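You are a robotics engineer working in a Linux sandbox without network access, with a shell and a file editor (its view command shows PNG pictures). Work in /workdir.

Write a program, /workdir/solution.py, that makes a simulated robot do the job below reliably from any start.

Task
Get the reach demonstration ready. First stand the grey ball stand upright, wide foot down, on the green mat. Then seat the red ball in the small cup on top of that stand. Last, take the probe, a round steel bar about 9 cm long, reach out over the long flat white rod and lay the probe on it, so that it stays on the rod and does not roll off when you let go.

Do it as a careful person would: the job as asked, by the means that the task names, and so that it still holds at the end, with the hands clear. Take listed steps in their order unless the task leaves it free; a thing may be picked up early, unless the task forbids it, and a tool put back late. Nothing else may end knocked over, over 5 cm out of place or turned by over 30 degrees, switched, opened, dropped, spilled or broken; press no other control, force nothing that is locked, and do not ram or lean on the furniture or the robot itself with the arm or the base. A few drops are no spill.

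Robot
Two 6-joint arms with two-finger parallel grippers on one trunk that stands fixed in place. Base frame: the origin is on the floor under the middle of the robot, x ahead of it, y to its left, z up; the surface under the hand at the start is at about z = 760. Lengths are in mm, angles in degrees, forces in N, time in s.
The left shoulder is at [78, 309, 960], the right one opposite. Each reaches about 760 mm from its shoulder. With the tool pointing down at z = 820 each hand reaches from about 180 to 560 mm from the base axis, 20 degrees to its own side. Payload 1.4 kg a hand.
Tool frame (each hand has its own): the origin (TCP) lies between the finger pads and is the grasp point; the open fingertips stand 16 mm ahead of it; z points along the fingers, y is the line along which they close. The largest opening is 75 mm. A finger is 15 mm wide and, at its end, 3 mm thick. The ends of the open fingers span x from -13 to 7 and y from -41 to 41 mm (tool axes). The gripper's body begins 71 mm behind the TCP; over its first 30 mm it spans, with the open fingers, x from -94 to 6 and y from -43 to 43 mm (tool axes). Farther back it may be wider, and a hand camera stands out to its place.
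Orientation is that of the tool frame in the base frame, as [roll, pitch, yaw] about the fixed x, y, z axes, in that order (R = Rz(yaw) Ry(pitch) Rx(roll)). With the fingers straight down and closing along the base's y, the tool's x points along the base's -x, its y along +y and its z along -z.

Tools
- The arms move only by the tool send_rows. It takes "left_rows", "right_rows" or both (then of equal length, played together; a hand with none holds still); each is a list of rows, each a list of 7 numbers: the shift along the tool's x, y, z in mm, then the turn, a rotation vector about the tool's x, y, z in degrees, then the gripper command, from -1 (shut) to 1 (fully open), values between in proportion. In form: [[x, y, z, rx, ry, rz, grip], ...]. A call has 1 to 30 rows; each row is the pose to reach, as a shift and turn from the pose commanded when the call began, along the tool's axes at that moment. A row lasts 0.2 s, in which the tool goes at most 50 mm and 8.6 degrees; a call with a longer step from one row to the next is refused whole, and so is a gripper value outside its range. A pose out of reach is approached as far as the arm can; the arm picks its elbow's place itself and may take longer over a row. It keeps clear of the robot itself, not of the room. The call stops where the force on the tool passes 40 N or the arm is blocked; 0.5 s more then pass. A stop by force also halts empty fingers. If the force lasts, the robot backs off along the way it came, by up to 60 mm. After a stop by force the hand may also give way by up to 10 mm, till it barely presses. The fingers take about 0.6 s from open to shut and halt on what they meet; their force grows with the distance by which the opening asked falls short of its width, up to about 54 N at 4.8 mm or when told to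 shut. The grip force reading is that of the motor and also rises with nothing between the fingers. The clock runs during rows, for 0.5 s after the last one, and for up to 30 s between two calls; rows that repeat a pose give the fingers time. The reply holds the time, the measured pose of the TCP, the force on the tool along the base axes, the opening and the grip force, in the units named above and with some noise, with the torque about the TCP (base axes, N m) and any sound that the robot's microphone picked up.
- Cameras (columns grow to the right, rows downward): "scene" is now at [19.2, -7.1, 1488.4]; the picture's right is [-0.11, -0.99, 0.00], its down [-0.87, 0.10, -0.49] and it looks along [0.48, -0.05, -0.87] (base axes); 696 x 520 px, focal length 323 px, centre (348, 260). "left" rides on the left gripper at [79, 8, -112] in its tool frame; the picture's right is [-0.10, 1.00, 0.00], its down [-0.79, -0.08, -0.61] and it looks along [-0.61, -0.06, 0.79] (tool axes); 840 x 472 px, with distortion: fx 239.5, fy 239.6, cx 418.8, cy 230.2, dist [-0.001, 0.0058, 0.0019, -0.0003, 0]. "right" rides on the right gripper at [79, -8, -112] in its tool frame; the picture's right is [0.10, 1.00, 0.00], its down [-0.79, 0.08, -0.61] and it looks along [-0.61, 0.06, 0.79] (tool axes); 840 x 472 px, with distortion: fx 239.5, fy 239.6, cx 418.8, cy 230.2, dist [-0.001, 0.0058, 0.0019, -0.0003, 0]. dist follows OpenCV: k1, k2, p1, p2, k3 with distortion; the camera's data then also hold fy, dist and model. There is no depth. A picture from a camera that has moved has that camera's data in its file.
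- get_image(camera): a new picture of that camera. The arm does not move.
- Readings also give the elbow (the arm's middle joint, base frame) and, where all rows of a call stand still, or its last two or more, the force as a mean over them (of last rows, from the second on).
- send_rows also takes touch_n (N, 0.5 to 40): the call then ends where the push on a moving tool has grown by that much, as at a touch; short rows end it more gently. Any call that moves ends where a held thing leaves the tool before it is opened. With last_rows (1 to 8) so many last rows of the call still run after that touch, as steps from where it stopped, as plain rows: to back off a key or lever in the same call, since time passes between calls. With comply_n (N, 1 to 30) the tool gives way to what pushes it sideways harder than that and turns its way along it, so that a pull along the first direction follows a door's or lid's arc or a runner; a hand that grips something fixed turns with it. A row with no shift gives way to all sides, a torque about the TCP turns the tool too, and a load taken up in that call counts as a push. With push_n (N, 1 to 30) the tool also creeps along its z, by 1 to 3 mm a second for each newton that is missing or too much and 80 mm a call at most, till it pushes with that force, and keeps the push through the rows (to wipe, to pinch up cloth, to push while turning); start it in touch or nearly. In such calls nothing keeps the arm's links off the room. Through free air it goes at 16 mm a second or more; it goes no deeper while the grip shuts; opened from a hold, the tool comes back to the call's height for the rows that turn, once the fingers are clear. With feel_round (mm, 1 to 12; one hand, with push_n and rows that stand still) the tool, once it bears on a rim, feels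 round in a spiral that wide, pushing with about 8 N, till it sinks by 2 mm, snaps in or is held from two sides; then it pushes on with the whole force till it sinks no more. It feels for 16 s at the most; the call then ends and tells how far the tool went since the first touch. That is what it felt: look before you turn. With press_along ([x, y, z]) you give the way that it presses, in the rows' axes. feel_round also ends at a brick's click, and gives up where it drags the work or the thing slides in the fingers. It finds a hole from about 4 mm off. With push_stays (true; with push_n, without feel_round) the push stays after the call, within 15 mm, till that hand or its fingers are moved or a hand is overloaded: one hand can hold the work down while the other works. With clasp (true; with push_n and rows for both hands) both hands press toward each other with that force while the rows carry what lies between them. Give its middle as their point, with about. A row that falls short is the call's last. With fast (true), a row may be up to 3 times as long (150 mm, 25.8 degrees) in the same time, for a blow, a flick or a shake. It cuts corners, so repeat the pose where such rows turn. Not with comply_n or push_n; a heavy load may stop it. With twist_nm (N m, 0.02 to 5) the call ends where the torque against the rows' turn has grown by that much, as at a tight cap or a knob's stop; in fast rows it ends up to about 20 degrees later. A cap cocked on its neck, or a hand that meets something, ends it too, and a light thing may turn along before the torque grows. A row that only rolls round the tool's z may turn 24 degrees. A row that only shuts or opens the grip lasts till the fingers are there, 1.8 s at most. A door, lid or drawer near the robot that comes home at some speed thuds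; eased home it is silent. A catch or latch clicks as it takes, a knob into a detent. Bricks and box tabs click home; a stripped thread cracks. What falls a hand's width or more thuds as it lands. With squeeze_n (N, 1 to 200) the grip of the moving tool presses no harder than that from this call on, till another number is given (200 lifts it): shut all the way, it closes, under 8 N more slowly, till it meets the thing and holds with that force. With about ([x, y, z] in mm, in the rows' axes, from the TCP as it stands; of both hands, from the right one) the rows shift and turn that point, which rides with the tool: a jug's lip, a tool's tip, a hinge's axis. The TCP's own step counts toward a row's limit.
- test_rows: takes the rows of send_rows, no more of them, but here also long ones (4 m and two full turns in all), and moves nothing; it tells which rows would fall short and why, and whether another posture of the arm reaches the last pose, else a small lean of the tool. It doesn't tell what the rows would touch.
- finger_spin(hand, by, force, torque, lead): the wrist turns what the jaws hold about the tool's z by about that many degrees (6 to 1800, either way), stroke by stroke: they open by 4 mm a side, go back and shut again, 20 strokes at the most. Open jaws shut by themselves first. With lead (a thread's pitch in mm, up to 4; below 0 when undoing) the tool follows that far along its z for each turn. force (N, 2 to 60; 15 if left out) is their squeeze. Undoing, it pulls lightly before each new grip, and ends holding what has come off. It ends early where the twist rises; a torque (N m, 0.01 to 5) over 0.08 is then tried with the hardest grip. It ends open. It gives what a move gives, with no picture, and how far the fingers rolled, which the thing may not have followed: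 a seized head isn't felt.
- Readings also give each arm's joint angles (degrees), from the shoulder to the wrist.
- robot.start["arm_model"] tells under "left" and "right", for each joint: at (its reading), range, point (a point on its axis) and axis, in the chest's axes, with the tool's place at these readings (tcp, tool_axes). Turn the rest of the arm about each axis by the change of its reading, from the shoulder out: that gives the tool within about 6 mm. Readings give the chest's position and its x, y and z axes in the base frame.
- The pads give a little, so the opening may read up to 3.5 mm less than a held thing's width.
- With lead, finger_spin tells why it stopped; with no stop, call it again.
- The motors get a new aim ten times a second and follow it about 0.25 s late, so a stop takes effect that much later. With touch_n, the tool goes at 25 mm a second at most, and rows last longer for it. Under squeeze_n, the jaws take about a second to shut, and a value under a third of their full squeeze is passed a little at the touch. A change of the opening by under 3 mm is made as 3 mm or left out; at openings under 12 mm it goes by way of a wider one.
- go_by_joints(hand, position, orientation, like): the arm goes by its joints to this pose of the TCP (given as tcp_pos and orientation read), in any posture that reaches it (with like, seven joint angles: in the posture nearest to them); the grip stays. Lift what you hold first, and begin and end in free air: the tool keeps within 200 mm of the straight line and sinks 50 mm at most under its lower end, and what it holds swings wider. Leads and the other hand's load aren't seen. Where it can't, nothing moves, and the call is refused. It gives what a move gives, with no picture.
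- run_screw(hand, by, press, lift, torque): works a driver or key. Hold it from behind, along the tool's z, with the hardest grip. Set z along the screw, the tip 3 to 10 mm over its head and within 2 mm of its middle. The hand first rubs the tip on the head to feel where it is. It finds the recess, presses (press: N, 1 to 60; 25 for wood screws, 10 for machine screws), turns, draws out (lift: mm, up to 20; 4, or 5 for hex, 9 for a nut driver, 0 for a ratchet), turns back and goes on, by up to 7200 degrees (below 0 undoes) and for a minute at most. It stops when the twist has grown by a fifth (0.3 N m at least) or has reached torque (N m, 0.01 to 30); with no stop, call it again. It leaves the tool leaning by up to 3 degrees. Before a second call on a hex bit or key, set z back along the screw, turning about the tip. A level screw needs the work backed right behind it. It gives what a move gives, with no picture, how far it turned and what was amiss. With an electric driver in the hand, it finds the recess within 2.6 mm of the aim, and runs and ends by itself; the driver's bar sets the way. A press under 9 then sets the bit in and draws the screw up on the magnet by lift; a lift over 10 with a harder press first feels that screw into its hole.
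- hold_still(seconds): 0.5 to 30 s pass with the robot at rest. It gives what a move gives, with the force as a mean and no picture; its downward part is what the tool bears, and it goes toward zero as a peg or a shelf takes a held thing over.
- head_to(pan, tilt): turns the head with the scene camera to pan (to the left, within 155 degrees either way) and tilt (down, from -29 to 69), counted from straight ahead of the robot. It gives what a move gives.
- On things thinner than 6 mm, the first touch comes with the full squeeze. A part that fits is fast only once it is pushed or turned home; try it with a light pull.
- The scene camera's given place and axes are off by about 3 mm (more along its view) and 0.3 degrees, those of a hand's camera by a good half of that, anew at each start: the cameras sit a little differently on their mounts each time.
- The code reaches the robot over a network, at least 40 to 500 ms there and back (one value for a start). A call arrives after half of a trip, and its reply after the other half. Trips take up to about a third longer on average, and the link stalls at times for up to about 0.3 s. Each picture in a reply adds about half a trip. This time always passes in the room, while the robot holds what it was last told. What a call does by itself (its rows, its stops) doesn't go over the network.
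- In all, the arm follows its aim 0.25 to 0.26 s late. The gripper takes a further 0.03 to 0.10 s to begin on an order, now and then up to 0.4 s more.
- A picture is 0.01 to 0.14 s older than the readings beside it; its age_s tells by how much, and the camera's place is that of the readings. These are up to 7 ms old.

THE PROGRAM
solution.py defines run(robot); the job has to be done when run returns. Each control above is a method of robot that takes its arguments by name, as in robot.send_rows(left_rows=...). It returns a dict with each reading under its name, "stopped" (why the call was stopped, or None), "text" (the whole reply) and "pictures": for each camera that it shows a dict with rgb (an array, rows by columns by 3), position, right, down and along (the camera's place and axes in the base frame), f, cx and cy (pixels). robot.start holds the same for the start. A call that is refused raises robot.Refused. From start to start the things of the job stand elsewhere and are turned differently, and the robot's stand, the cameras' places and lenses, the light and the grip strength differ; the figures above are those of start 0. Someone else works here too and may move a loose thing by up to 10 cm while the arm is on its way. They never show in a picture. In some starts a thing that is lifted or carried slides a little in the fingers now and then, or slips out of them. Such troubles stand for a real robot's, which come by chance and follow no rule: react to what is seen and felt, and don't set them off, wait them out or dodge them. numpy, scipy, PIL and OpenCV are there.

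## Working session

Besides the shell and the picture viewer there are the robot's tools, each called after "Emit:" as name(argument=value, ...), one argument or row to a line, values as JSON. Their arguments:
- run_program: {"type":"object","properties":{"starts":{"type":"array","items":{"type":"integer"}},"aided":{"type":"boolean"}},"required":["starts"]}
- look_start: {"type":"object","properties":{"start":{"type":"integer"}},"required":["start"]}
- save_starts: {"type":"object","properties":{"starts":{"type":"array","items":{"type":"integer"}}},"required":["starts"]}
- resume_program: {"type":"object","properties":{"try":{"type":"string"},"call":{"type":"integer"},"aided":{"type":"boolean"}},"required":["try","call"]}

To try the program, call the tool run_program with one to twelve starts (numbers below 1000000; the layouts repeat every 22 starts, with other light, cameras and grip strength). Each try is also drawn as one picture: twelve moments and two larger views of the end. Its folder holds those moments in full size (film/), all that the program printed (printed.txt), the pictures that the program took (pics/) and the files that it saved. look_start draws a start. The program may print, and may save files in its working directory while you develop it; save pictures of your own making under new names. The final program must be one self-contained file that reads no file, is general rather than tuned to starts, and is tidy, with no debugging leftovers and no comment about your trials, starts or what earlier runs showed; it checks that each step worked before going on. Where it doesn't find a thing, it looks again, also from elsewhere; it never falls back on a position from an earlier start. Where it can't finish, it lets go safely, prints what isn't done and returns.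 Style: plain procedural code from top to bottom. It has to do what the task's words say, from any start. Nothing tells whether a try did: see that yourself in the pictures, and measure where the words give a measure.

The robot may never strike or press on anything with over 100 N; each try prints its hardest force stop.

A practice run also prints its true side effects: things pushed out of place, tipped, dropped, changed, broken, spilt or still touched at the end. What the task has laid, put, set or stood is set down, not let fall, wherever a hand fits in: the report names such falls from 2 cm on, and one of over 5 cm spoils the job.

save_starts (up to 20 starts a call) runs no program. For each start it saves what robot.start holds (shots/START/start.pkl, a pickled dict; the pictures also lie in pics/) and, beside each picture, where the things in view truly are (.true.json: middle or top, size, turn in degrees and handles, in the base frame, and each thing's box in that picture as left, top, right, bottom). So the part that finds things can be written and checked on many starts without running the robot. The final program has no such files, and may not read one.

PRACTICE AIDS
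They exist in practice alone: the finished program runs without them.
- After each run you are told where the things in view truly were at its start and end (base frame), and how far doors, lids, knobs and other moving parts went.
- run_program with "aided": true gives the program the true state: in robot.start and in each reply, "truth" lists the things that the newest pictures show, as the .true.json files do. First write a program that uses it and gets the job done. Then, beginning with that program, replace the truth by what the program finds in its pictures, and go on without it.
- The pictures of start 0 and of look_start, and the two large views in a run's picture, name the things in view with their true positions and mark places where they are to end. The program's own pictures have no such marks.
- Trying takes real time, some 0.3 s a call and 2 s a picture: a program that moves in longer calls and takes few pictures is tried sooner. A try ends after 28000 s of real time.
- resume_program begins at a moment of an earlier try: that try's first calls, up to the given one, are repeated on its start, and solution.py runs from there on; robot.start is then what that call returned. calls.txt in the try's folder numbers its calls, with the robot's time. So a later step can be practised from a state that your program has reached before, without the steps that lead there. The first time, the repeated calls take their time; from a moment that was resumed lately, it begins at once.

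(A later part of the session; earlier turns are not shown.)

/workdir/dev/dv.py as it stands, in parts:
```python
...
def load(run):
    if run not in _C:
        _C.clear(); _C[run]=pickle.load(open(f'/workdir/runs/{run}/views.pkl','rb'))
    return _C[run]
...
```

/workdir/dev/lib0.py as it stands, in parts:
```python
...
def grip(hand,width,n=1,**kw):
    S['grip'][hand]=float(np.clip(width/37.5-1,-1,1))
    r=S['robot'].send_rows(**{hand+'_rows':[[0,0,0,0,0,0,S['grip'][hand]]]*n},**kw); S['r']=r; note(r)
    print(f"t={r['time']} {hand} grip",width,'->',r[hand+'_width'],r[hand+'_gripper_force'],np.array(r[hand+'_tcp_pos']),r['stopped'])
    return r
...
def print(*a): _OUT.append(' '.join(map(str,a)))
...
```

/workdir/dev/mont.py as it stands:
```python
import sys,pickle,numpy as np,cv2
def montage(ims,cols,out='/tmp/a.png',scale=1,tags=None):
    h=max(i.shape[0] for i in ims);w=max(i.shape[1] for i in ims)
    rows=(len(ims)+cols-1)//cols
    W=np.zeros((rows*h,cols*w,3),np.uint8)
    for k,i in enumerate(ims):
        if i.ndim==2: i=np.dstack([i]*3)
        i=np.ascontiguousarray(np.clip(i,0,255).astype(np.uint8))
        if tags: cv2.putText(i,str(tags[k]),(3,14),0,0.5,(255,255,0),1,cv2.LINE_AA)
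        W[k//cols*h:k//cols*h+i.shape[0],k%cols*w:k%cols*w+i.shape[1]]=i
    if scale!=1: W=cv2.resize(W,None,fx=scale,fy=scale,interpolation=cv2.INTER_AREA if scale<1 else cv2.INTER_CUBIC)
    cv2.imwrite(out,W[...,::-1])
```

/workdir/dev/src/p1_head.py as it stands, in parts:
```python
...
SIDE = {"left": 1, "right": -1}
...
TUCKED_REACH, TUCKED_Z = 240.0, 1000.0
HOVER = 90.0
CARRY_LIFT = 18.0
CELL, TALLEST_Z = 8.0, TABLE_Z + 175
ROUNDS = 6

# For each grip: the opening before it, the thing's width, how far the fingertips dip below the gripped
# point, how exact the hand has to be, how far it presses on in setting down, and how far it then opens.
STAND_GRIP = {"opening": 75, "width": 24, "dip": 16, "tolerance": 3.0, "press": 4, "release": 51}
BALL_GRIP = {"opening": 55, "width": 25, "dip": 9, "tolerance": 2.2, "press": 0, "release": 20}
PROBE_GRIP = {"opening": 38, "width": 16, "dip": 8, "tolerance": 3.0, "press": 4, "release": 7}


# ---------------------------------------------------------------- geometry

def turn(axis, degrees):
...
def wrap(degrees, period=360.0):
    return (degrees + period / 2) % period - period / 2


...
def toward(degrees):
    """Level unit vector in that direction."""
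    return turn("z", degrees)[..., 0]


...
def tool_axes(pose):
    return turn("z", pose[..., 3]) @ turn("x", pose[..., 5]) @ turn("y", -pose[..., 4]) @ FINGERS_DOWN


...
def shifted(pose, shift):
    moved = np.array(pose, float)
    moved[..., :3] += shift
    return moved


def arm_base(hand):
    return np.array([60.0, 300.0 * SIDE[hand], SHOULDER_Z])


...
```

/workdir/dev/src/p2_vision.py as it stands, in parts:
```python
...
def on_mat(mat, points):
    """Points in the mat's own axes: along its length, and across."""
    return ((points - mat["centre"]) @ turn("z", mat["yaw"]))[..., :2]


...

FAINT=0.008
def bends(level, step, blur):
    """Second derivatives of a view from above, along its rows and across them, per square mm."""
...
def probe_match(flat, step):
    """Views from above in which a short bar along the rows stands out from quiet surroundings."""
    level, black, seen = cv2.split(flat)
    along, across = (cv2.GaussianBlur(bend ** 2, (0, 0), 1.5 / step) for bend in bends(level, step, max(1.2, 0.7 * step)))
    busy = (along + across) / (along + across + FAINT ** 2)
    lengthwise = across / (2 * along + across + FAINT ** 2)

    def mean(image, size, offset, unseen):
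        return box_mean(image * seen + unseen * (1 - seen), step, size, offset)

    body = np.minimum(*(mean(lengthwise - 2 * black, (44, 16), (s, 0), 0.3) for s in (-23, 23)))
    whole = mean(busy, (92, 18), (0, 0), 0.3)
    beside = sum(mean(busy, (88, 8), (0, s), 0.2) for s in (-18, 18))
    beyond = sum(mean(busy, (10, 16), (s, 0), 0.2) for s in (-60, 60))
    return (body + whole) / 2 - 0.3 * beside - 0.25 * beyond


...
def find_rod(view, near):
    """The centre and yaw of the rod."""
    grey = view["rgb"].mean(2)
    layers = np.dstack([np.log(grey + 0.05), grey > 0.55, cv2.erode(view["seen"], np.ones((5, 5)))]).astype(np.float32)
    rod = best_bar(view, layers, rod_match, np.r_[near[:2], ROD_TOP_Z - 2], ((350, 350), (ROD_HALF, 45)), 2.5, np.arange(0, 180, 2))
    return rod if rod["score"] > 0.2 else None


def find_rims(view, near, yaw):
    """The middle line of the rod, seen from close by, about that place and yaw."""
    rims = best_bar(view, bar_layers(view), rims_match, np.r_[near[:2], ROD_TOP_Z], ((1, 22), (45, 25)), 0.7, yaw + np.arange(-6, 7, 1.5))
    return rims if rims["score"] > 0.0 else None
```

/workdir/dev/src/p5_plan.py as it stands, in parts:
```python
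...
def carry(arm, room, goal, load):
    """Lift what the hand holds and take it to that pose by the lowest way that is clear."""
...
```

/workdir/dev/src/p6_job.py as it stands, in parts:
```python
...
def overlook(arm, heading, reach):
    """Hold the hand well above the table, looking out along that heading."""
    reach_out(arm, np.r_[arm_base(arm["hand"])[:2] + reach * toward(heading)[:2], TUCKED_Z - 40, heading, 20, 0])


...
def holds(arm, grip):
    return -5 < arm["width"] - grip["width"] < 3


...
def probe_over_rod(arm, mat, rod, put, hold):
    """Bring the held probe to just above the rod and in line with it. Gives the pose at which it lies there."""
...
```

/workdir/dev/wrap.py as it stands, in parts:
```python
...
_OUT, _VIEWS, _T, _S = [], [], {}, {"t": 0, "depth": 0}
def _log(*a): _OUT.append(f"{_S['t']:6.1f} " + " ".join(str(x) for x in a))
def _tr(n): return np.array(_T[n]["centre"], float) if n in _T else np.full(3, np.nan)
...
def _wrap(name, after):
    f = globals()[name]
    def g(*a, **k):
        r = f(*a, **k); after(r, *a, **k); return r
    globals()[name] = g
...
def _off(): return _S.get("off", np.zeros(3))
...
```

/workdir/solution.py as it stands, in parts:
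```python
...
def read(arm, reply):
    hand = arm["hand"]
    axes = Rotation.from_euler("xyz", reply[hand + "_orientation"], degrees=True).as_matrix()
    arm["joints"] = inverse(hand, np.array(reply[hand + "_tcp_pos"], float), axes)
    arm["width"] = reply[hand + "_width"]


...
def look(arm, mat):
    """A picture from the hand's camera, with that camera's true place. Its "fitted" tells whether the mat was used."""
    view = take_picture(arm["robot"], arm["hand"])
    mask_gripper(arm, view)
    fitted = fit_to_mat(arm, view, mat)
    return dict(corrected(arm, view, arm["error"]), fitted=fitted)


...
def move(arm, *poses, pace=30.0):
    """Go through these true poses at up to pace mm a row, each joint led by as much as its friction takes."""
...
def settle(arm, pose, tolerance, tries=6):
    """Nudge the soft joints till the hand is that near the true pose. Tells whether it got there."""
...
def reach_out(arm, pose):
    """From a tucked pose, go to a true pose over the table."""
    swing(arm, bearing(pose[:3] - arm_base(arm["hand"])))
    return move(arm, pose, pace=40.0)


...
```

```bash
cd /workdir/dev; cat src/p5_plan.py src/p6_job.py; cat wrap.py cheat.py dv.py
```

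```text
# ---------------------------------------------------------------- keeping clear

def map_room(view, mat, left_out):
    """For each cell of the space over the table, its distance from anything that may stand there.

    A column of cells counts as filled as far up as it shows neither bare table nor mat in the
    picture. The things that are left out are each given by two ends and a radius.
    """
    rgb = view["rgb"]
    busy = ndimage.gaussian_filter(np.hypot(*slopes(rgb[..., 0], 0.8)), 1.5) > 0.05
    green = cv2.morphologyEx(view["green"].astype(np.uint8), cv2.MORPH_CLOSE, np.ones((3, 3), np.uint8))
    busy &= cv2.dilate(green, np.ones((7, 7), np.uint8)) == 0
    filled = (((rgb.min(2) < 0.55) | busy) & (green == 0)).astype(np.uint8)
    for ends, radius in left_out:
        a, b = np.round(project(view, np.array(ends))).astype(int).tolist()
        cv2.line(filled, a, b, 0, int(2 * radius * view["lens"][0, 0] / ((ends[0] - view["eye"]) @ view["axes"][:, 2])) + 4)
    filled = cv2.morphologyEx(filled, cv2.MORPH_OPEN, np.ones((3, 3), np.uint8))
    filled = cv2.morphologyEx(filled, cv2.MORPH_CLOSE, np.ones((5, 5), np.uint8))
    corner = np.r_[0.6 * mat["centre"][:2] - 600, TABLE_Z + CELL]
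    cells = corner + CELL * np.moveaxis(np.indices((150, 150, 32)), 0, -1)
    solid = np.cumprod(sample(filled.astype(np.float32), project(view, cells)) > 0.5, -1) * (cells[..., 2] < TALLEST_Z)
    return {"corner": corner, "distance": CELL * ndimage.distance_transform_edt(solid == 0)}


def room_at(room, points):
    cells = np.clip(np.round((points - room["corner"]) / CELL).astype(int), 0, np.array(room["distance"].shape) - 1)
    return room["distance"][cells[..., 0], cells[..., 1], cells[..., 2]]


def crowding(room, poses, opening, load=()):
    """A cost for how near the hand, and what it carries, come to the table and to other things.

    Both are given as spheres in the tool's axes; only fingers and load may come near the table.
    """
    fingers = [[x, side * (opening / 2 + y), z, radius] for side in (1, -1)
               for x, y, z, radius in ((-1, 3, 8, 9), (-10, 10, -25, 17), (-20, 18, -58, 22))]
    spheres = np.array(HAND_SPHERES + fingers + list(load), float)
    centres = poses[..., None, :3] + spheres[:, :3] @ np.swapaxes(tool_axes(poses), -1, -2)
    gaps = room_at(room, centres)
    body = slice(len(HAND_SPHERES))
    gaps[..., body] = np.minimum(gaps[..., body], centres[..., body, 2] - TABLE_Z + 10)
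    return (np.maximum(1 - (gaps - spheres[:, 3]) / 30, 0) ** 2).sum(-1) * 10


def effort(arm, room, poses, opening):
    """A cost for reaching out to each of these poses; infinite where the joints don't allow it."""
    hand, hover = arm["hand"], drawn_back(poses, HOVER)
    way = np.concatenate([between(hand, tucked_for(hand, hover), hover, [0.5, 0.75, 1]),
                          between(hand, hover, poses, [0.5, 1])], -2)
    joints = joints_for(arm, np.concatenate([way, shifted(poses, [0, 0, 25])[..., None, :]], -2))
    slack = joint_room(joints).min(-1)
    strain = (np.maximum(12 - slack, 0) / 5) ** 2 + (joints[..., -1, 5] / 90) ** 2
    lean = (poses[..., 4] / 25) ** 2 + (poses[..., 5] / 8) ** 2
    return np.where(slack > 3, crowding(room, way, opening).max(-1) + strain + lean, np.inf)


def combinations(*ranges):
    return np.stack(np.meshgrid(*ranges, indexing="ij"), -1).reshape(-1, len(ranges)).astype(float)


def grip_pose(point, angles, grip):
    """Poses at these angles with the point between the pads and the lowest fingertip at the grip's dip."""
    axes = tool_axes(np.concatenate([0 * angles, angles], -1))
    corners = combinations([-8, 7], np.array([-1, 1]) * (grip["opening"] / 2 + 2), [TIP_AHEAD])
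    back = (grip["dip"] + (axes[..., 2, :] @ corners.T).min(-1)) / axes[..., 2, 2]
    return np.concatenate([point - back[..., None] * axes[..., 2], angles], -1)


def choose(arms, room, takes, puts, grip, extra):
    """The arm and the poses for taking and for putting that cost least, with an extra cost for each pair."""
    best = (np.inf, None, None, None)
    for arm in arms:
        cost = effort(arm, room, takes, grip["opening"])[:, None] + extra
        cost = cost + effort(arm, room, puts, grip["width"] + grip["release"])
        cost += (wrap(takes[:, None, 3] - puts[:, 3]) / 120) ** 2
        take, put = np.unravel_index(cost.argmin(), cost.shape)
        if cost[take, put] < best[0]:
            best = (cost[take, put], arm, takes[take], puts[put])
    return best[1:]


def carry(arm, room, goal, load):
    """Lift what the hand holds and take it to that pose by the lowest way that is clear."""
    hand, start, routes = arm["hand"], true_pose(arm), []
    near = between(hand, start, goal, [max(1 - 70 / (length(goal[:2] - start[:2]) + 1), 0)])[0]
    for lift in (CARRY_LIFT, 45, 85, 150):
        low = start[2] + lift
        route = [start, np.r_[start[:2], low, start[3:]]]
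        if goal[2] > low + 20:
            route += [np.r_[near[:2], z, near[3:]] for z in (low, goal[2])]
        route = np.array(route + [np.r_[goal[:2], max(low, goal[2]), goal[3:]], goal])
        way = between(hand, route[1:-1], route[2:], np.linspace(0, 1, 16))
        cost = crowding(room, way, arm["width"], load).max() + lift / 25
        routes.append((cost + 100 * max(-joint_room(joints_for(arm, way)).min(), 0), route))
    route = min(routes, key=lambda item: item[0])[1]
    return move(arm, route[1], pace=8.0) and move(arm, *route[2:], pace=16.0)


# ---------------------------------------------------------------- looking round

def scene_view(robot, pan):
    robot.head_to(pan=float(pan), tilt=58.0)
    return take_picture(robot, "scene")


def park(arms, heading, apart=60):
    for arm in arms:
        withdraw(arm)
        swing(arm, heading + apart * SIDE[arm["hand"]])


def locate_mat(robot, arms):
    """Turn the head to the mat and get the arms out of its view. Gives the mat and that view."""
    pan = robot.start["head pan, tilt"][0]
    for offset in (0, 50, -50, 100, -100):
        mat = find_mat(scene_view(robot, np.clip(pan + offset, -150, 150)))
        for apart in (60, 80):
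            if mat is not None:
                park(arms, bearing(mat["centre"]), apart)
                mat = find_mat(scene_view(robot, bearing(mat["centre"])))
            if mat is not None and mat["whole"]:
                return mat
    return None


def overlook(arm, heading, reach):
    """Hold the hand well above the table, looking out along that heading."""
    reach_out(arm, np.r_[arm_base(arm["hand"])[:2] + reach * toward(heading)[:2], TUCKED_Z - 40, heading, 20, 0])


def calibrate(arm, mat):
    """Find the camera's place on the hand, then the arm's error. Tells whether the mat could be fitted.

    A fingertip counts as found once two pictures agree on it.
    """
    hand, sightings, tips = arm["hand"], [], {}
    near_end = mat["centre"] - MAT_HALF[0] * toward(bearing(mat["centre"])) - arm_base(hand)
    for reach, offset in combinations((220, 300, 380), (50, 35, 20, 5, -10)):
        overlook(arm, bearing(near_end) + offset * SIDE[hand], reach)
        view = take_picture(arm["robot"], hand)
        for side in (1, -1):
            way = fingertip(arm, view, side)
            if way is not None:
                tips.update({side: (way + earlier) / 2 for earlier in sightings if length(way - earlier) < 0.004})
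                sightings.append(way)
        if len(tips) == 2:
            arm["mount"] = find_mount(arm, view, tips)
            break
    for offset in (0, 12, -12):
        overlook(arm, bearing(near_end) + offset, min(length(near_end[:2]), 420))
        if look(arm, mat)["fitted"]:
            return True
    return False


def seat_of(stand):
    return stand["top"] + [0, 0, SEAT_H - STAND_H]


def seated_ball(view, stand):
    """The ball, if it sits in the stand's cup: it is seen at the seat and it hides the cup."""
    seat = seat_of(stand)
    r, g, b = cv2.split(cv2.blur(view["rgb"], (3, 3)))
    hidden = sample(r - 1.4 * np.maximum(g, b), project(view, stand["top"])) > 0
    for centre in red_balls(view):
        if hidden and length(on_plane(view, project(view, centre), seat[2]) - seat) < 8:
            return {"centre": seat, "seated": True}
    return None


def note_things(scene, view):
    """Add to the scene whatever this view shows that is still missing."""
    mat = scene["mat"]
    middle = mat["centre"] * [0.75, 0.75, 1]
    scene["stand"] = scene["stand"] or find_stand(view, mat, middle, 350)
    scene["ball"] = scene["ball"] or scene["stand"] and seated_ball(view, scene["stand"]) or find_ball(view, mat, middle, 450)
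    scene["rod"] = scene["rod"] or find_rod(view, middle, (350, 350), np.arange(0, 180, 2.0))
    scene["probe"] = scene["probe"] or find_probe(view, mat, middle, 450)
    return all(scene.values())


def survey(robot, arms, mat):
    """Find the things with the scene camera and, where it doesn't show one, with the hands' cameras."""
    heading = bearing(mat["centre"])
    park(arms, heading)
    scene = {"view": scene_view(robot, heading), "mat": mat, "stand": None, "ball": None, "probe": None, "rod": None}
    found = note_things(scene, scene["view"])
    for offset, reach in ((0, 300), (-35, 300), (25, 380)):
        for arm in arms:
            if not found:
                overlook(arm, heading + offset * SIDE[arm["hand"]], reach)
                found = note_things(scene, look(arm, mat))
                park([arm], heading)
    return scene


def stand_is_on_mat(scene):
    return bool(scene["stand"]) and inside_mat(scene["mat"], scene["stand"]["foot"]) > FOOT_R + 6


def ball_is_seated(scene):
    return bool(scene["ball"]) and "seated" in scene["ball"]


def probe_is_on_rod(scene):
    probe, rod = scene["probe"], scene["rod"]
    if not probe or not rod:
        return False
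    along, across = np.abs(on_mat(rod, probe["centre"]))
    return along < ROD_HALF - PROBE_HALF and across < 13 and abs(wrap(probe["yaw"] - rod["yaw"], 180)) < 15


# ---------------------------------------------------------------- taking and putting

def holds(arm, grip):
    return -5 < arm["width"] - grip["width"] < 3


def pick_up(arm, mat, thing, pose, grip, find):
    """Close in on a thing, measuring it anew on the way, and grip it. Gives the thing as last seen."""
    if not reach_out(arm, drawn_back(pose, HOVER)) or not set_opening(arm, grip["opening"]):
        return None
    for distance, allowed in ((45, 25), (0, 12), (0, 7), (0, 7), (0, 7)):
        seen = find(look(arm, mat), mat, thing["centre"], 30)
        if seen is None or length(seen["centre"] - thing["centre"]) > allowed:
            return None
        skew = wrap(seen.get("yaw", 0) - thing.get("yaw", 0), 180)
        if abs(skew) > allowed:
            return None
        thing, pose = seen, grip_pose(seen["centre"], pose[3:] + [skew, 0, 0], grip)
        if length(true_pose(arm)[:3] - pose[:3]) < grip["tolerance"]:
            break
        if length(true_pose(arm)[:3] - pose[:3]) > 10 and not move(arm, drawn_back(pose, distance), pace=8.0):
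            return None
        settle(arm, drawn_back(pose, distance), 0.6 * grip["tolerance"] + distance / 30)
    set_opening(arm, 0)
    if holds(arm, grip):
        return thing
    set_opening(arm, grip["opening"])
    return None


def in_hand(arm, points):
    """Points in the tool's axes."""
    pose = true_pose(arm)
    return (points - pose[:3]) @ tool_axes(pose)


def put_down(arm, pose, grip):
    """Lower the held thing till it bears lightly at that pose, and let go."""
    above, below = shifted(pose, [0, 0, 7]), shifted(pose, [0, 0, -grip["press"]])
    if length(true_pose(arm)[:3] - above[:3]) > 5:
        move(arm, above, pace=6.0)
    settle(arm, above, 2)
    move(arm, below, pace=3.0)
    settle(arm, below, grip["press"] + 1.5, tries=2)
    set_opening(arm, grip["width"] + grip["release"])


def put_back(arm, room, pose, grip, load):
    """Return what the hand still holds to where it was taken."""
    if holds(arm, grip):
        carry(arm, room, shifted(pose, [0, 0, CARRY_LIFT]), load)
        put_down(arm, pose, grip)


def from_segment(points, start, end):
    """Level distance of points from the line between start and end."""
    run, offset = (end - start)[..., :2], (points - start)[..., :2]
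    share = np.clip((offset * run).sum(-1) / ((run * run).sum(-1) + 1e-9), 0, 1)
    return length(offset - share[..., None] * run)


def spot_for_stand(scene, room):
    """A bare spot on the mat within easy reach that leaves the way to the ball and the probe free."""
    mat, foot = scene["mat"], scene["stand"]["foot"]
    spots = mat["centre"] + square(MAT_HALF[0], 10) @ turn("z", mat["yaw"]).T
    spots = spots[inside_mat(mat, spots) >= FOOT_R + 24]
    cost = length(spots - foot) / 150 + np.maximum(70 - room_at(room, spots), 0) / 5
    if scene["probe"]:
        cost += np.maximum(220 - length(spots - scene["probe"]["centre"]), 0) / 25
    ball = scene["ball"]["centre"] if scene["ball"] else mat["centre"]
    cost += np.maximum(min(length(ball - foot), 70) - from_segment(ball, foot, spots), 0) / 10
    by_hand = []
    for hand in SIDE:
        base = arm_base(hand)
        wrist = ball + 170 * toward(bearing(base - ball))
        far = sum(np.maximum(length((place - base)[..., :2]) - 440, 0) ** 2 for place in (ball, spots))
        by_hand.append(far / 10000 + np.maximum(120 - from_segment(spots, ball, wrist), 0) / 12)
    return spots[np.argmin(cost + np.min(by_hand, 0))]


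# ---------------------------------------------------------------- the three steps

def place_stand(arms, scene):
    mat, stand = scene["mat"], scene["stand"]
    room = map_room(scene["view"], mat, [([stand["foot"], stand["top"]], FOOT_R)])
    spot = spot_for_stand(scene, room)
    takes = grip_pose(stand["centre"], combinations(range(-180, 180, 15), range(0, 50, 5), [0]), STAND_GRIP)
    puts = shifted(takes, spot - stand["foot"])
    arm, take, put = choose(arms, room, takes, puts, STAND_GRIP, 1000 * np.abs(takes[:, None, 4] - puts[:, 4]))
    stand = arm and pick_up(arm, mat, stand, take, STAND_GRIP, find_stand)
    if not stand:
        return
    take = true_pose(arm)
    load = [[*in_hand(arm, stand["foot"] + [0, 0, 8]), FOOT_R]]
    put = np.r_[take[:3] + spot - stand["foot"], put[3], take[4:]]
    if carry(arm, room, shifted(put, [0, 0, 12]), load) and holds(arm, STAND_GRIP):
        look(arm, mat)
        put_down(arm, put, STAND_GRIP)
    else:
        put_back(arm, room, take, STAND_GRIP, load)


def held_ball(arm, view):
    """The centre of the ball between the fingers."""
    balls = [ball for ball in red_balls(view) if length(in_hand(arm, ball)) < 25]
    return balls[0] if balls else None


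def ball_over_cup(arm, mat, stand):
    """Bring the held ball to just above the cup. Gives the pose at which it is seated."""
    for gap in (10, 7, 7, 7):
        view = look(arm, mat)
        stand, ball = find_stand(view, mat, stand["foot"], 15), held_ball(arm, view)
        if stand is None or ball is None or not holds(arm, BALL_GRIP):
            return None
        shift = seat_of(stand) - ball
        put = shifted(true_pose(arm), shift)
        if length(shift[:2]) < 1.8 and shift[2] > -11:
            break
        above = shifted(put, [0, 0, gap])
        if length(true_pose(arm)[:3] - above[:3]) > 8 and not move(arm, above, pace=5.0):
            return None
        settle(arm, above, 1.5)
    return put


def seat_ball(arms, scene):
    mat, stand, ball = scene["mat"], scene["stand"], scene["ball"]
    room = map_room(scene["view"], mat, [(2 * [ball["centre"]], BALL_R)])
    angles = combinations(range(-180, 180, 15), range(0, 50, 5), [0])
    takes, puts = grip_pose(ball["centre"], angles, BALL_GRIP), grip_pose(seat_of(stand), angles, BALL_GRIP)
    arm, take, put = choose(arms, room, takes, puts, BALL_GRIP, 0)
    ball = arm and pick_up(arm, mat, ball, take, BALL_GRIP, find_ball)
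    if not ball:
        return
    take = true_pose(arm)
    load = [[*in_hand(arm, ball["centre"]), BALL_R]]
    put = ball_over_cup(arm, mat, stand) if carry(arm, room, shifted(put, [0, 0, 28]), load) else None
    if put is not None:
        put_down(arm, put, BALL_GRIP)
    else:
        put_back(arm, room, take, BALL_GRIP, load)


def probe_over_rod(arm, mat, rod, put, hold):
    """Bring the held probe to just above the rod and in line with it. Gives the pose at which it lies there."""
    for allowed in (20, 8):
        view = look(arm, mat)
        near = put[:3] + tool_axes(put) @ hold
        piece = find_rod(view, near, (1, 25), rod["yaw"] + np.arange(-8.0, 9, 2), 150)
        if piece is None or abs(on_mat(piece, near)[1]) > allowed or not holds(arm, PROBE_GRIP):
            return None
        put = np.r_[put[:3], put[3] + wrap(piece["yaw"] - put[3], 180), put[4:]]
        put[:2] = (piece["centre"] - tool_axes(put) @ hold)[:2]
        if not move(arm, shifted(put, [0, 0, 15]), pace=6.0):
            return None
        settle(arm, shifted(put, [0, 0, 15]), 2)
    return put


def lay_probe(arms, scene):
    mat, probe, rod = scene["mat"], scene["probe"], scene["rod"]
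    bars = [(bar["centre"] + np.outer([-half, half], toward(bar["yaw"])), radius)
            for bar, half, radius in ((probe, PROBE_HALF, PROBE_R + 3), (rod, ROD_HALF, 26))]
    room = map_room(scene["view"], mat, bars)
    pitches, both_ways = range(-20, 50, 5), np.array([0, 180])
    takes = grip_pose(probe["centre"], combinations(probe["yaw"] + both_ways, pitches, range(-24, 25, 4)), PROBE_GRIP)
    options = combinations(range(-120, 121, 30), rod["yaw"] + both_ways, pitches, [0])
    places = np.r_[rod["centre"][:2], ROD_FLOOR_Z + PROBE_R] + options[:, :1] * toward(rod["yaw"])
    puts = grip_pose(places, options[:, 1:], PROBE_GRIP)
    extra = 1000 * np.abs(takes[:, None, 4] - puts[:, 4]) + (options[:, 0] / 100) ** 2
    arm, take, put = choose(arms, room, takes, puts, PROBE_GRIP, extra)
    probe = arm and pick_up(arm, mat, probe, take, PROBE_GRIP, find_probe)
    if not probe:
        return
    take = true_pose(arm)
    hold = in_hand(arm, probe["centre"]) * [1, 0, 1]
    load = [[*in_hand(arm, probe["centre"] + along * toward(probe["yaw"])), PROBE_R] for along in (-38, 38)]
    put[4] = take[4]
    put[2] = ROD_FLOOR_Z + PROBE_R - (tool_axes(put) @ hold)[2]
    put = probe_over_rod(arm, mat, rod, put, hold) if carry(arm, room, shifted(put, [0, 0, 22]), load) else None
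    if put is not None:
        put_down(arm, put, PROBE_GRIP)
    else:
        put_back(arm, room, take, PROBE_GRIP, load)


def run(robot):
    arms = [new_arm(robot, hand) for hand in SIDE]
    mat = locate_mat(robot, arms)
    if mat is None:
        print("Nothing is done: the green mat was not found.")
        return
    for arm in arms:
        calibrate(arm, mat)
        park([arm], bearing(mat["centre"]))
    for _ in range(ROUNDS):
        scene = survey(robot, arms, mat)
        if not stand_is_on_mat(scene):
            if scene["stand"]:
                place_stand(arms, scene)
        elif not ball_is_seated(scene):
            if scene["ball"]:
                seat_ball(arms, scene)
        elif not probe_is_on_rod(scene):
            if scene["probe"] and scene["rod"]:
                lay_probe(arms, scene)
        else:
            print("Done.")
            return
    park(arms, bearing(mat["centre"]))
    print("Not done.")


# ================= DEV =================
import pickle as _pk, traceback as _tb, time as _time
np.set_printoptions(precision=1, suppress=True, linewidth=200)
_OUT, _VIEWS, _T, _S = [], [], {}, {"t": 0, "depth": 0}
def _log(*a): _OUT.append(f"{_S['t']:6.1f} " + " ".join(str(x) for x in a))
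def _tr(n): return np.array(_T[n]["centre"], float) if n in _T else np.full(3, np.nan)
class _Spy:
    def __init__(s, r):
        s._r, s.start, s.Refused = r, r.start, r.Refused
        for t in r.start.get("truth", []): _T[t["name"]] = t
    def __getattr__(s, n):
        f = getattr(s._r, n)
        def g(**k):
            r = f(**k)
            _S["t"] = r.get("time", _S["t"])
            for t in r.get("truth", []):
                o = _T.get(t["name"])
                if o and "centre" in t and length(np.subtract(o["centre"], t["centre"])) > 2.5 and t["name"] in ("white rod", "green grid mat"): _log("MOVED", t["name"], o["centre"], t["centre"])
                _T[t["name"]] = t
            if r.get("stopped"): _log("STOP", n, r["stopped"])
            if n == "get_image":
                p = dict(r["pictures"][k["camera"]]); p["rgb"] = cv2.imencode(".png", np.ascontiguousarray(p["rgb"]))[1]
                _VIEWS.append({"cam": k["camera"], "pic": p, "r": _S.get("r"), "t": _S["t"], "truth": {a: b for a, b in _T.items() if "key" not in a}})
            elif "left_tcp_pos" in r: _S["r"] = {a: b for a, b in r.items() if a not in ("pictures", "truth", "text")}
            return r
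        return g
def _wrap(name, after):
    f = globals()[name]
    def g(*a, **k):
        r = f(*a, **k); after(r, *a, **k); return r
    globals()[name] = g
def _look(r, arm, mat):
    _VIEWS[-1].update(eye=r["eye"], axes=r["axes"], arm={k: v for k, v in arm.items() if k != "robot"}, mat=mat)
    _log(f"look#{len(_VIEWS)-1}", arm["hand"], r["fitted"], "err", arm["error"], "sd", np.sqrt(np.diag(arm["doubt"]))[:3], "at", true_pose(arm))
_wrap("look", _look)
def _off(): return _S.get("off", np.zeros(3))
def _mat(r, v):
    if r:
        if "green grid mat" in _T: _S["off"] = (r["centre"] - _tr("green grid mat")) * [1, 1, 0]
        _log("mat", r["centre"], round(r["yaw"], 2), r["whole"], "off", _off())
_wrap("find_mat", _mat)
_wrap("find_mount", lambda r, arm, *a: _log("mount", arm["hand"], r))
_wrap("find_stand", lambda r, *a: _log(f" stand#{len(_VIEWS)-1}", r and (r["foot"], "lean", (r["top"] - r["foot"])[:2], round(r["score"], 2), "vs", (r["foot"] + r["top"]) / 2 - _off() - _tr("grey ball stand"))))
_wrap("find_ball", lambda r, *a: _log(f" ball#{len(_VIEWS)-1}", r and (r["centre"], "vs", r["centre"] - _off() - _tr("red ball"))))
_wrap("seated_ball", lambda r, *a: _log(" seated", bool(r)))
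_wrap("held_ball", lambda r, arm, v: _log(" held", None if r is None else (in_hand(arm, r), "vs", r - _off() - _tr("red ball"))))
_wrap("find_probe", lambda r, *a: _log(f" probe#{len(_VIEWS)-1}", r and (r["centre"], round(r["yaw"], 1), round(r["score"], 2), "vs", r["centre"] - _off() - _tr("steel probe"), round(wrap(r["yaw"] - _T.get("steel probe", {}).get("yaw", np.nan), 180), 1))))
_wrap("find_rod", lambda r, *a: _log(f" rod#{len(_VIEWS)-1}", r and (r["centre"], round(r["yaw"], 1), round(r["score"], 2), "vs", on_mat(r, _tr("white rod") + _off()), round(wrap(r["yaw"] - _T.get("white rod", {}).get("yaw", np.nan), 180), 1))))
_wrap("move", lambda r, arm, *p, **k: _log("  move", r, p[-1], "miss", (true_pose(arm) - p[-1])[:3], "w", arm["width"]) if not r or p[-1][2] < 880 else None)
_wrap("settle", lambda r, arm, p, *a, **k: _log("  settle", r, "miss", (true_pose(arm) - p)[:3], "lead", np.round((arm["command"] - arm["joints"]) / JOINT_FRICTION, 1)))
_wrap("set_opening", lambda r, arm, w: _log("  open", w, "->", arm["width"], true_pose(arm)))
_wrap("choose", lambda r, *a: _log("CHOOSE", r[0] and r[0]["hand"], r[1], r[2]))
_run = run
def run(robot):
    try: _run(_Spy(robot))
    except Exception: print(_tb.format_exc()[-900:])
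    print("t", _S["t"], "pics", len(_VIEWS), "tries", sum("CHOOSE" in l for l in _OUT), "stops", sum("STOP" in l for l in _OUT))
    import re
    open("out.txt", "w").write(re.sub(r"array\(|np\.float\d+\(|[(),']", "", "\n".join(_OUT))); _pk.dump(_VIEWS, open("views.pkl", "wb"))

_fp = find_probe
def find_probe(view, mat, near, within):
    _fp(view, mat, near, within)
    return {"centre": _tr("steel probe") + _off(), "yaw": _T["steel probe"]["yaw"] % 180, "score": 1} if "steel probe" in _T else None
import pickle,json,glob,time,sys,os,numpy as np
src=''.join(open(f).read() for f in sorted(glob.glob('/workdir/dev/src/p*.py'))); exec(src)
from mont import montage
np.set_printoptions(precision=1,suppress=True,linewidth=170)
_C={}
def load(run):
    if run not in _C:
        _C.clear(); _C[run]=pickle.load(open(f'/workdir/runs/{run}/views.pkl','rb'))
    return _C[run]
def pic(run,i):
    e=load(run)[i]; p=dict(e['pic']); p['rgb']=cv2.imdecode(p['rgb'],1); return p
def view(run,i):
    e=load(run)[i]; v=make_view(pic(run,i))
    if 'arm' in e: mask_gripper(e['arm'],v); v.update(eye=e['eye'],axes=e['axes'])
    return v
def runmat(run): return next(e['mat'] for e in load(run) if 'mat' in e)
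def off(run):
    return (runmat(run)['centre']-load(run)[-1]['truth']['green grid mat']['centre'])*[1,1,0]
def true(run,i,name):
    t=load(run)[i]['truth'][name]; return np.array(t['centre'],float)+off(run),t['yaw']
def show(v): return np.ascontiguousarray((np.clip(v['rgb'],0,1.3)**.8*200).clip(0,255).astype(np.uint8))
```

View /workdir/start0/pics/000_scene.png

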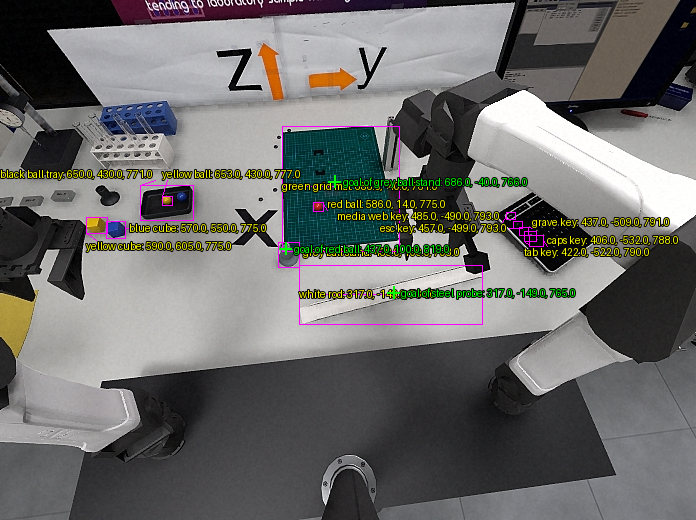

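```bash
cd /workdir/dev; cat mkset.py t_probe.py mont.py; ls ../runs; cat ../shots/0/pics/000_scene.true.json | python -c "
import json,sys
d=json.load(sys.stdin)
for t in (d if isinstance(d,list) else d.get('things',d)):
    if 'key ' not in t['name']: print(t)
" | cut -c1-260 | head -40
```

```text
from dv import *
S=[]
for run in sorted(os.path.basename(os.path.dirname(p)) for p in glob.glob('/workdir/runs/*/views.pkl')):
    L=load(run); mat=runmat(run); n=0; last=None
    for i,e in enumerate(L):
        if 'steel probe' not in e['truth'] or 'white rod' not in e['truth'] or 'green grid mat' not in L[-1]['truth']: continue
        c,y=true(run,i,'steel probe'); rc,ry=true(run,i,'white rod')
        if e['cam']=='scene' and i>1:
            if last is None or length(c-last)>5: S.append(('scene',run,i,c,y,mat)); last=c
        elif 'arm' in e:
            p=true_pose(e['arm']); w=e['arm']['width']
            if 30<w<45 and length(p[:3]-c)<110: S.append(('close',run,i,c,y,mat))
            if w<20 and abs(on_mat({'centre':rc,'yaw':ry},p[:3])[1])<25: S.append(('rod',run,i,rc,ry,mat))
pickle.dump(S,open('set.pkl','wb')); print({k:sum(s[0]==k for s in S) for k in ('scene','close','rod')})
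import dv
from dv import *
S=pickle.load(open('set.pkl','rb')); kinds=sys.argv[1].split(',')
if len(sys.argv)>2: exec(sys.argv[2],dv.__dict__)
rng=np.random.default_rng(0); R={k:[] for k in kinds}
for kind,run,i,c,y,mat in S:
    if kind not in kinds: continue
    v=view(run,i); rel=lambda b:np.r_[on_mat({'centre':c,'yaw':y},b['centre']),wrap(b['yaw']-y,180),100*b['score']] if b else np.full(4,np.nan)
    if kind=='close': r=rel(find_probe(v,mat,c+rng.uniform(-6,6,3),30))
    elif kind=='rod':
        p=true_pose(load(run)[i]['arm']); r=rel(find_rims(v,p[:3]-35*toward(p[3]),y+rng.uniform(-2,2))); r[0]=0
    else:
        mid=mat['centre']*[.75,.75,1]; t=best_bar(v,bar_layers(v),probe_match,c,((6,6),(70,32)),2.,y+np.array([-5,5.])); 
        a,b=np.round(project(v,c+np.outer([-44,44],toward(y)))).astype(int).tolist(); m=np.zeros(v['seen'].shape,np.uint8); cv2.line(m,a,b,1,12)
        v2=dict(v,rgb=np.where(m[...,None]>0,np.median(v['rgb'][cv2.dilate(m,np.ones((5,5)))>m],0),v['rgb']).astype(np.float32))
        f=find_probe(v2,mat,mid,400); r=np.r_[rel(t),100*f['score'],on_mat(mat,f['centre'])*np.sign(toward(mat['yaw'])@mat['centre'])]
    R[kind].append(r); 
    if kind=='scene' or not np.abs(r[:3]/[9,3,5]).max()<1: print(kind,run,i,r)
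for k in R: a=np.array(R[k]); print(k,len(a),'mean',np.nanmean(a,0),'sd',np.nanstd(a,0),'min',np.nanmin(a,0),'max',np.nanmax(a,0))
import sys,pickle,numpy as np,cv2
def montage(ims,cols,out='/tmp/a.png',scale=1,tags=None):
    h=max(i.shape[0] for i in ims);w=max(i.shape[1] for i in ims)
    rows=(len(ims)+cols-1)//cols
    W=np.zeros((rows*h,cols*w,3),np.uint8)
    for k,i in enumerate(ims):
        if i.ndim==2: i=np.dstack([i]*3)
        i=np.ascontiguousarray(np.clip(i,0,255).astype(np.uint8))
        if tags: cv2.putText(i,str(tags[k]),(3,14),0,0.5,(255,255,0),1,cv2.LINE_AA)
        W[k//cols*h:k//cols*h+i.shape[0],k%cols*w:k%cols*w+i.shape[1]]=i
    if scale!=1: W=cv2.resize(W,None,fx=scale,fy=scale,interpolation=cv2.INTER_AREA if scale<1 else cv2.INTER_CUBIC)
    cv2.imwrite(out,W[...,::-1])
002_start1
004_start0
005_start5
006_start1
006_start12
006_start5
007_start1
007_start12
008_start1
009_start13
010_start1
011_start1
011_start17
011_start2
011_start5
012_start19
012_start2
012_start21
012_start3
{'name': 'grey ball stand', 'centre': [439.0, 100.0, 793.0], 'size': [52.0, 52.0, 62.0], 'yaw': -90.0, 'tilt': 4, 'foot_top_z': [760.0, 825.0], 'box': [278, 242, 299, 267]}
{'name': 'green grid mat', 'centre': [686.0, -40.0, 761.0], 'size': [302.0, 450.0, 3.0], 'yaw': -90.0, 'tilt': 0, 'foot_top_z': [760.0, 763.0], 'box': [282, 126, 399, 251]}
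{'name': 'red ball', 'centre': [586.0, 14.0, 775.0], 'size': [25.0, 25.0, 25.0], 'yaw': -124.0, 'tilt': 0, 'foot_top_z': [763.0, 788.0], 'box': [313, 202, 323, 211]}
{'name': 'ball stand cup', 'top': [437.0, 100.0, 819.0], 'size': [18.0, 18.0], 'yaw': -90.0}
{'name': 'steel probe', 'centre': [539.0, -324.0, 768.0], 'size': [88.0, 16.0, 16.0], 'yaw': -43.0, 'tilt': 0, 'foot_top_z': [760.0, 776.0]}
{'name': 'white rod', 'centre': [317.0, -149.0, 764.0], 'size': [454.0, 40.0, 8.0], 'yaw': 99.0, 'tilt': 0, 'foot_top_z': [760.0, 768.0], 'box': [299, 265, 482, 324]}
{'name': 'blue cube', 'centre': [570.0, 550.0, 775.0], 'size': [30.0, 30.0, 30.0], 'yaw': -79.0, 'tilt': 0, 'foot_top_z': [760.0, 790.0], 'box': [106, 221, 125, 238]}
{'name': 'yellow cube', 'centre': [590.0, 605.0, 775.0], 'size': [30.0, 30.0, 30.0], 'yaw': -88.0, 'tilt': 0, 'foot_top_z': [760.0, 790.0], 'box': [86, 217, 107, 233]}
{'name': 'esc key', 'centre': [457.0, -499.0, 793.0], 'handles': [[456.0, -499.0, 796.0]], 'moves': 'slides', 'axis': [0.07, 0.04, -1.0], 'now': -0.0, 'shut_open': [0.0, 3.0], 'box': [513, 221, 522, 228]}
{'name': 'grave key', 'centre': [437.0, -509.0, 791.0], 'handles': [[437.0, -509.0, 794.0]], 'moves': 'slides', 'axis': [0.07, 0.04, -1.0], 'now': -0.0, 'shut_open': [0.0, 3.0], 'box': [519, 227, 528, 235]}
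{'name': 'red cube', 'centre': [570.0, 660.0, 775.0], 'size': [30.0, 30.0, 30.0], 'yaw': -97.0, 'tilt': 0, 'foot_top_z': [760.0, 790.0]}
{'name': 'media web key', 'centre': [485.0, -490.0, 793.0], 'handles': [[485.0, -490.0, 794.0]], 'moves': 'slides', 'axis': [0.07, 0.04, -1.0], 'now': -0.0, 'shut_open': [0.0, 1.0], 'box': [506, 212, 515, 219]}
{'name': 'tab key', 'centre': [422.0, -522.0, 790.0], 'handles': [[422.0, -522.0, 793.0]], 'moves': 'slides', 'axis': [0.07, 0.04, -1.0], 'now': -0.0, 'shut_open': [0.0, 3.0], 'box': [524, 231, 536, 241]}
{'name': 'caps key', 'centre': [406.0, -532.0, 788.0], 'handles': [[406.0, -533.0, 791.0]], 'moves': 'slides', 'axis': [0.07, 0.04, -1.0], 'now': -0.0, 'shut_open': [0.0, 3.0], 'box': [529, 235, 543, 246]}
{'name': 'yellow ball', 'centre': [653.0, 430.0, 777.0], 'size': [25.0, 25.0, 25.0], 'yaw': -90.0, 'tilt': 0, 'foot_top_z': [764.0, 789.0], 'box': [162, 196, 172, 205]}
{'name': 'black ball tray', 'centre': [650.0, 430.0, 771.0], 'size': [130.0, 90.0, 22.0], 'yaw': -86.0, 'tilt': 0, 'foot_top_z': [760.0, 782.0], 'box': [140, 185, 193, 220]}
```

```bash
cd /workdir/dev; python - <<'E'
import re
def sub(path, a, b, n=1):
    s=open(path).read(); assert s.count(a)>=1, (path,a); open(path,'w').write(s.replace(a,b) if n==0 else s.replace(a,b,n))
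p='src/p1_head.py'
sub(p,'''CARRY_LIFT = 18.0
''','')
sub(p,'ROUNDS = 6','ROUNDS = 14')
s=open(p).read()
i=s.index('# For each grip'); j=s.index('# ------')
s=s[:i]+'''# For each grip: the opening before it, the thing's width, how far the fingertips dip below the gripped
# point, how exact the hand has to be, how often it may look on its way in, how far it lifts the thing
# at least, how far it presses on in setting it down, and how far it then opens.
STAND_GRIP = {"opening": 75, "width": 24, "dip": 16, "tolerance": 3.0, "looks": 5, "lift": 18, "press": 4, "release": 51}
BALL_GRIP = {"opening": 55, "width": 25, "dip": 9, "tolerance": 2.2, "looks": 5, "lift": 18, "press": 0, "release": 20}
PROBE_GRIP = {"opening": 42, "width": 16, "dip": 7, "tolerance": 3.0, "looks": 2, "lift": 28, "press": 3, "release": 7}


'''+s[j:]
open(p,'w').write(s)

p='src/p2_vision.py'
sub(p,'FAINT=0.008\n','')
sub(p,'FAINT ** 2','0.008 ** 2',0)
sub(p,'return rims if rims["score"] > 0.0 else None','return rims if rims["score"] > 0.5 else None')

p='src/p5_plan.py'
sub(p,'def carry(arm, room, goal, load):','def carry(arm, room, goal, grip, load):')
sub(p,'for lift in (CARRY_LIFT, 45, 85, 150):','for lift in (grip["lift"], 45, 85, 150):')

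p='src/p6_job.py'
sub(p,'find_rod(view, middle, (350, 350), np.arange(0, 180, 2.0))','find_rod(view, middle)')
sub(p,'for distance, allowed in ((45, 25), (0, 12), (0, 7), (0, 7), (0, 7)):','for distance, allowed in ((45, 25), (0, 12), (0, 7), (0, 7), (0, 7))[:grip["looks"]]:')
sub(p,'carry(arm, room, shifted(pose, [0, 0, CARRY_LIFT]), load)','carry(arm, room, shifted(pose, [0, 0, grip["lift"]]), grip, load)')
sub(p,'shifted(put, [0, 0, 12]), load)','shifted(put, [0, 0, 12]), STAND_GRIP, load)')
sub(p,'shifted(put, [0, 0, 28]), load)','shifted(put, [0, 0, 28]), BALL_GRIP, load)')
sub(p,'shifted(put, [0, 0, 22]), load)','shifted(put, [0, 0, 28]), PROBE_GRIP, load)')
s=open(p).read()
i=s.index('def probe_over_rod'); j=s.index('def lay_probe')
s=s[:i]+'''def probe_over_rod(arm, mat, rod, put, hold):
    """Bring the held probe to just above the rod and in line with it. Gives the pose at which it lies there."""
    for allowed in (20, 8):
        view = look(arm, mat)
        over = put[:3] + tool_axes(put) @ hold
        rims = find_rims(view, over - 35 * toward(put[3]), rod["yaw"])
        if rims is None or abs(on_mat(rims, over)[1]) > allowed or not holds(arm, PROBE_GRIP):
            return None
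        put = np.r_[put[:3], put[3] + wrap(rims["yaw"] - put[3], 180), put[4:]]
        put[:2] = (rims["centre"] + on_mat(rims, over)[0] * toward(rims["yaw"]) - tool_axes(put) @ hold)[:2]
        if not move(arm, shifted(put, [0, 0, 15]), pace=6.0):
            return None
        settle(arm, shifted(put, [0, 0, 15]), 2)
    return put


'''+s[j:]
s=s.replace('''    reach_out(arm, np.r_[arm_base(arm["hand"])[:2] + reach * toward(heading)[:2], TUCKED_Z - 40, heading, 20, 0])''','''    reach_out(arm, np.r_[arm_base(arm["hand"])[:2] + reach * toward(heading)[:2], TUCKED_Z - 40, heading, pitch, 0])''').replace('def overlook(arm, heading, reach):','def overlook(arm, heading, reach, pitch=20):')
s=s.replace('''    for offset, reach in ((0, 300), (-35, 300), (25, 380)):
        for arm in arms:
            if not found:
                overlook(arm, heading + offset * SIDE[arm["hand"]], reach)
''','''    for offset, reach, pitch in ((0, 240, 0), (-35, 360, 20), (45, 240, 0), (-55, 240, 0), (10, 400, 25)):
        for arm in arms:
            if not found:
                overlook(arm, heading + offset * SIDE[arm["hand"]], reach, pitch)
''')
open(p,'w').write(s)
s=open('wrap.py').read()
s=s.replace('_wrap("move"','''_wrap("find_rims", lambda r, *a: _log(f" rims#{len(_VIEWS)-1}", r and (r["centre"], round(r["yaw"], 1), round(r["score"], 2), "vs", on_mat(r, _tr("white rod") + _off()), round(wrap(r["yaw"] - _T.get("white rod", {}).get("yaw", np.nan), 180), 1))))
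_wrap("move"''',1)
open('wrap.py','w').write(s)
E
./mk.sh; cat cheat.py >> ../solution.py
```

```text
 1235  7896 60417 ../solution.py
```

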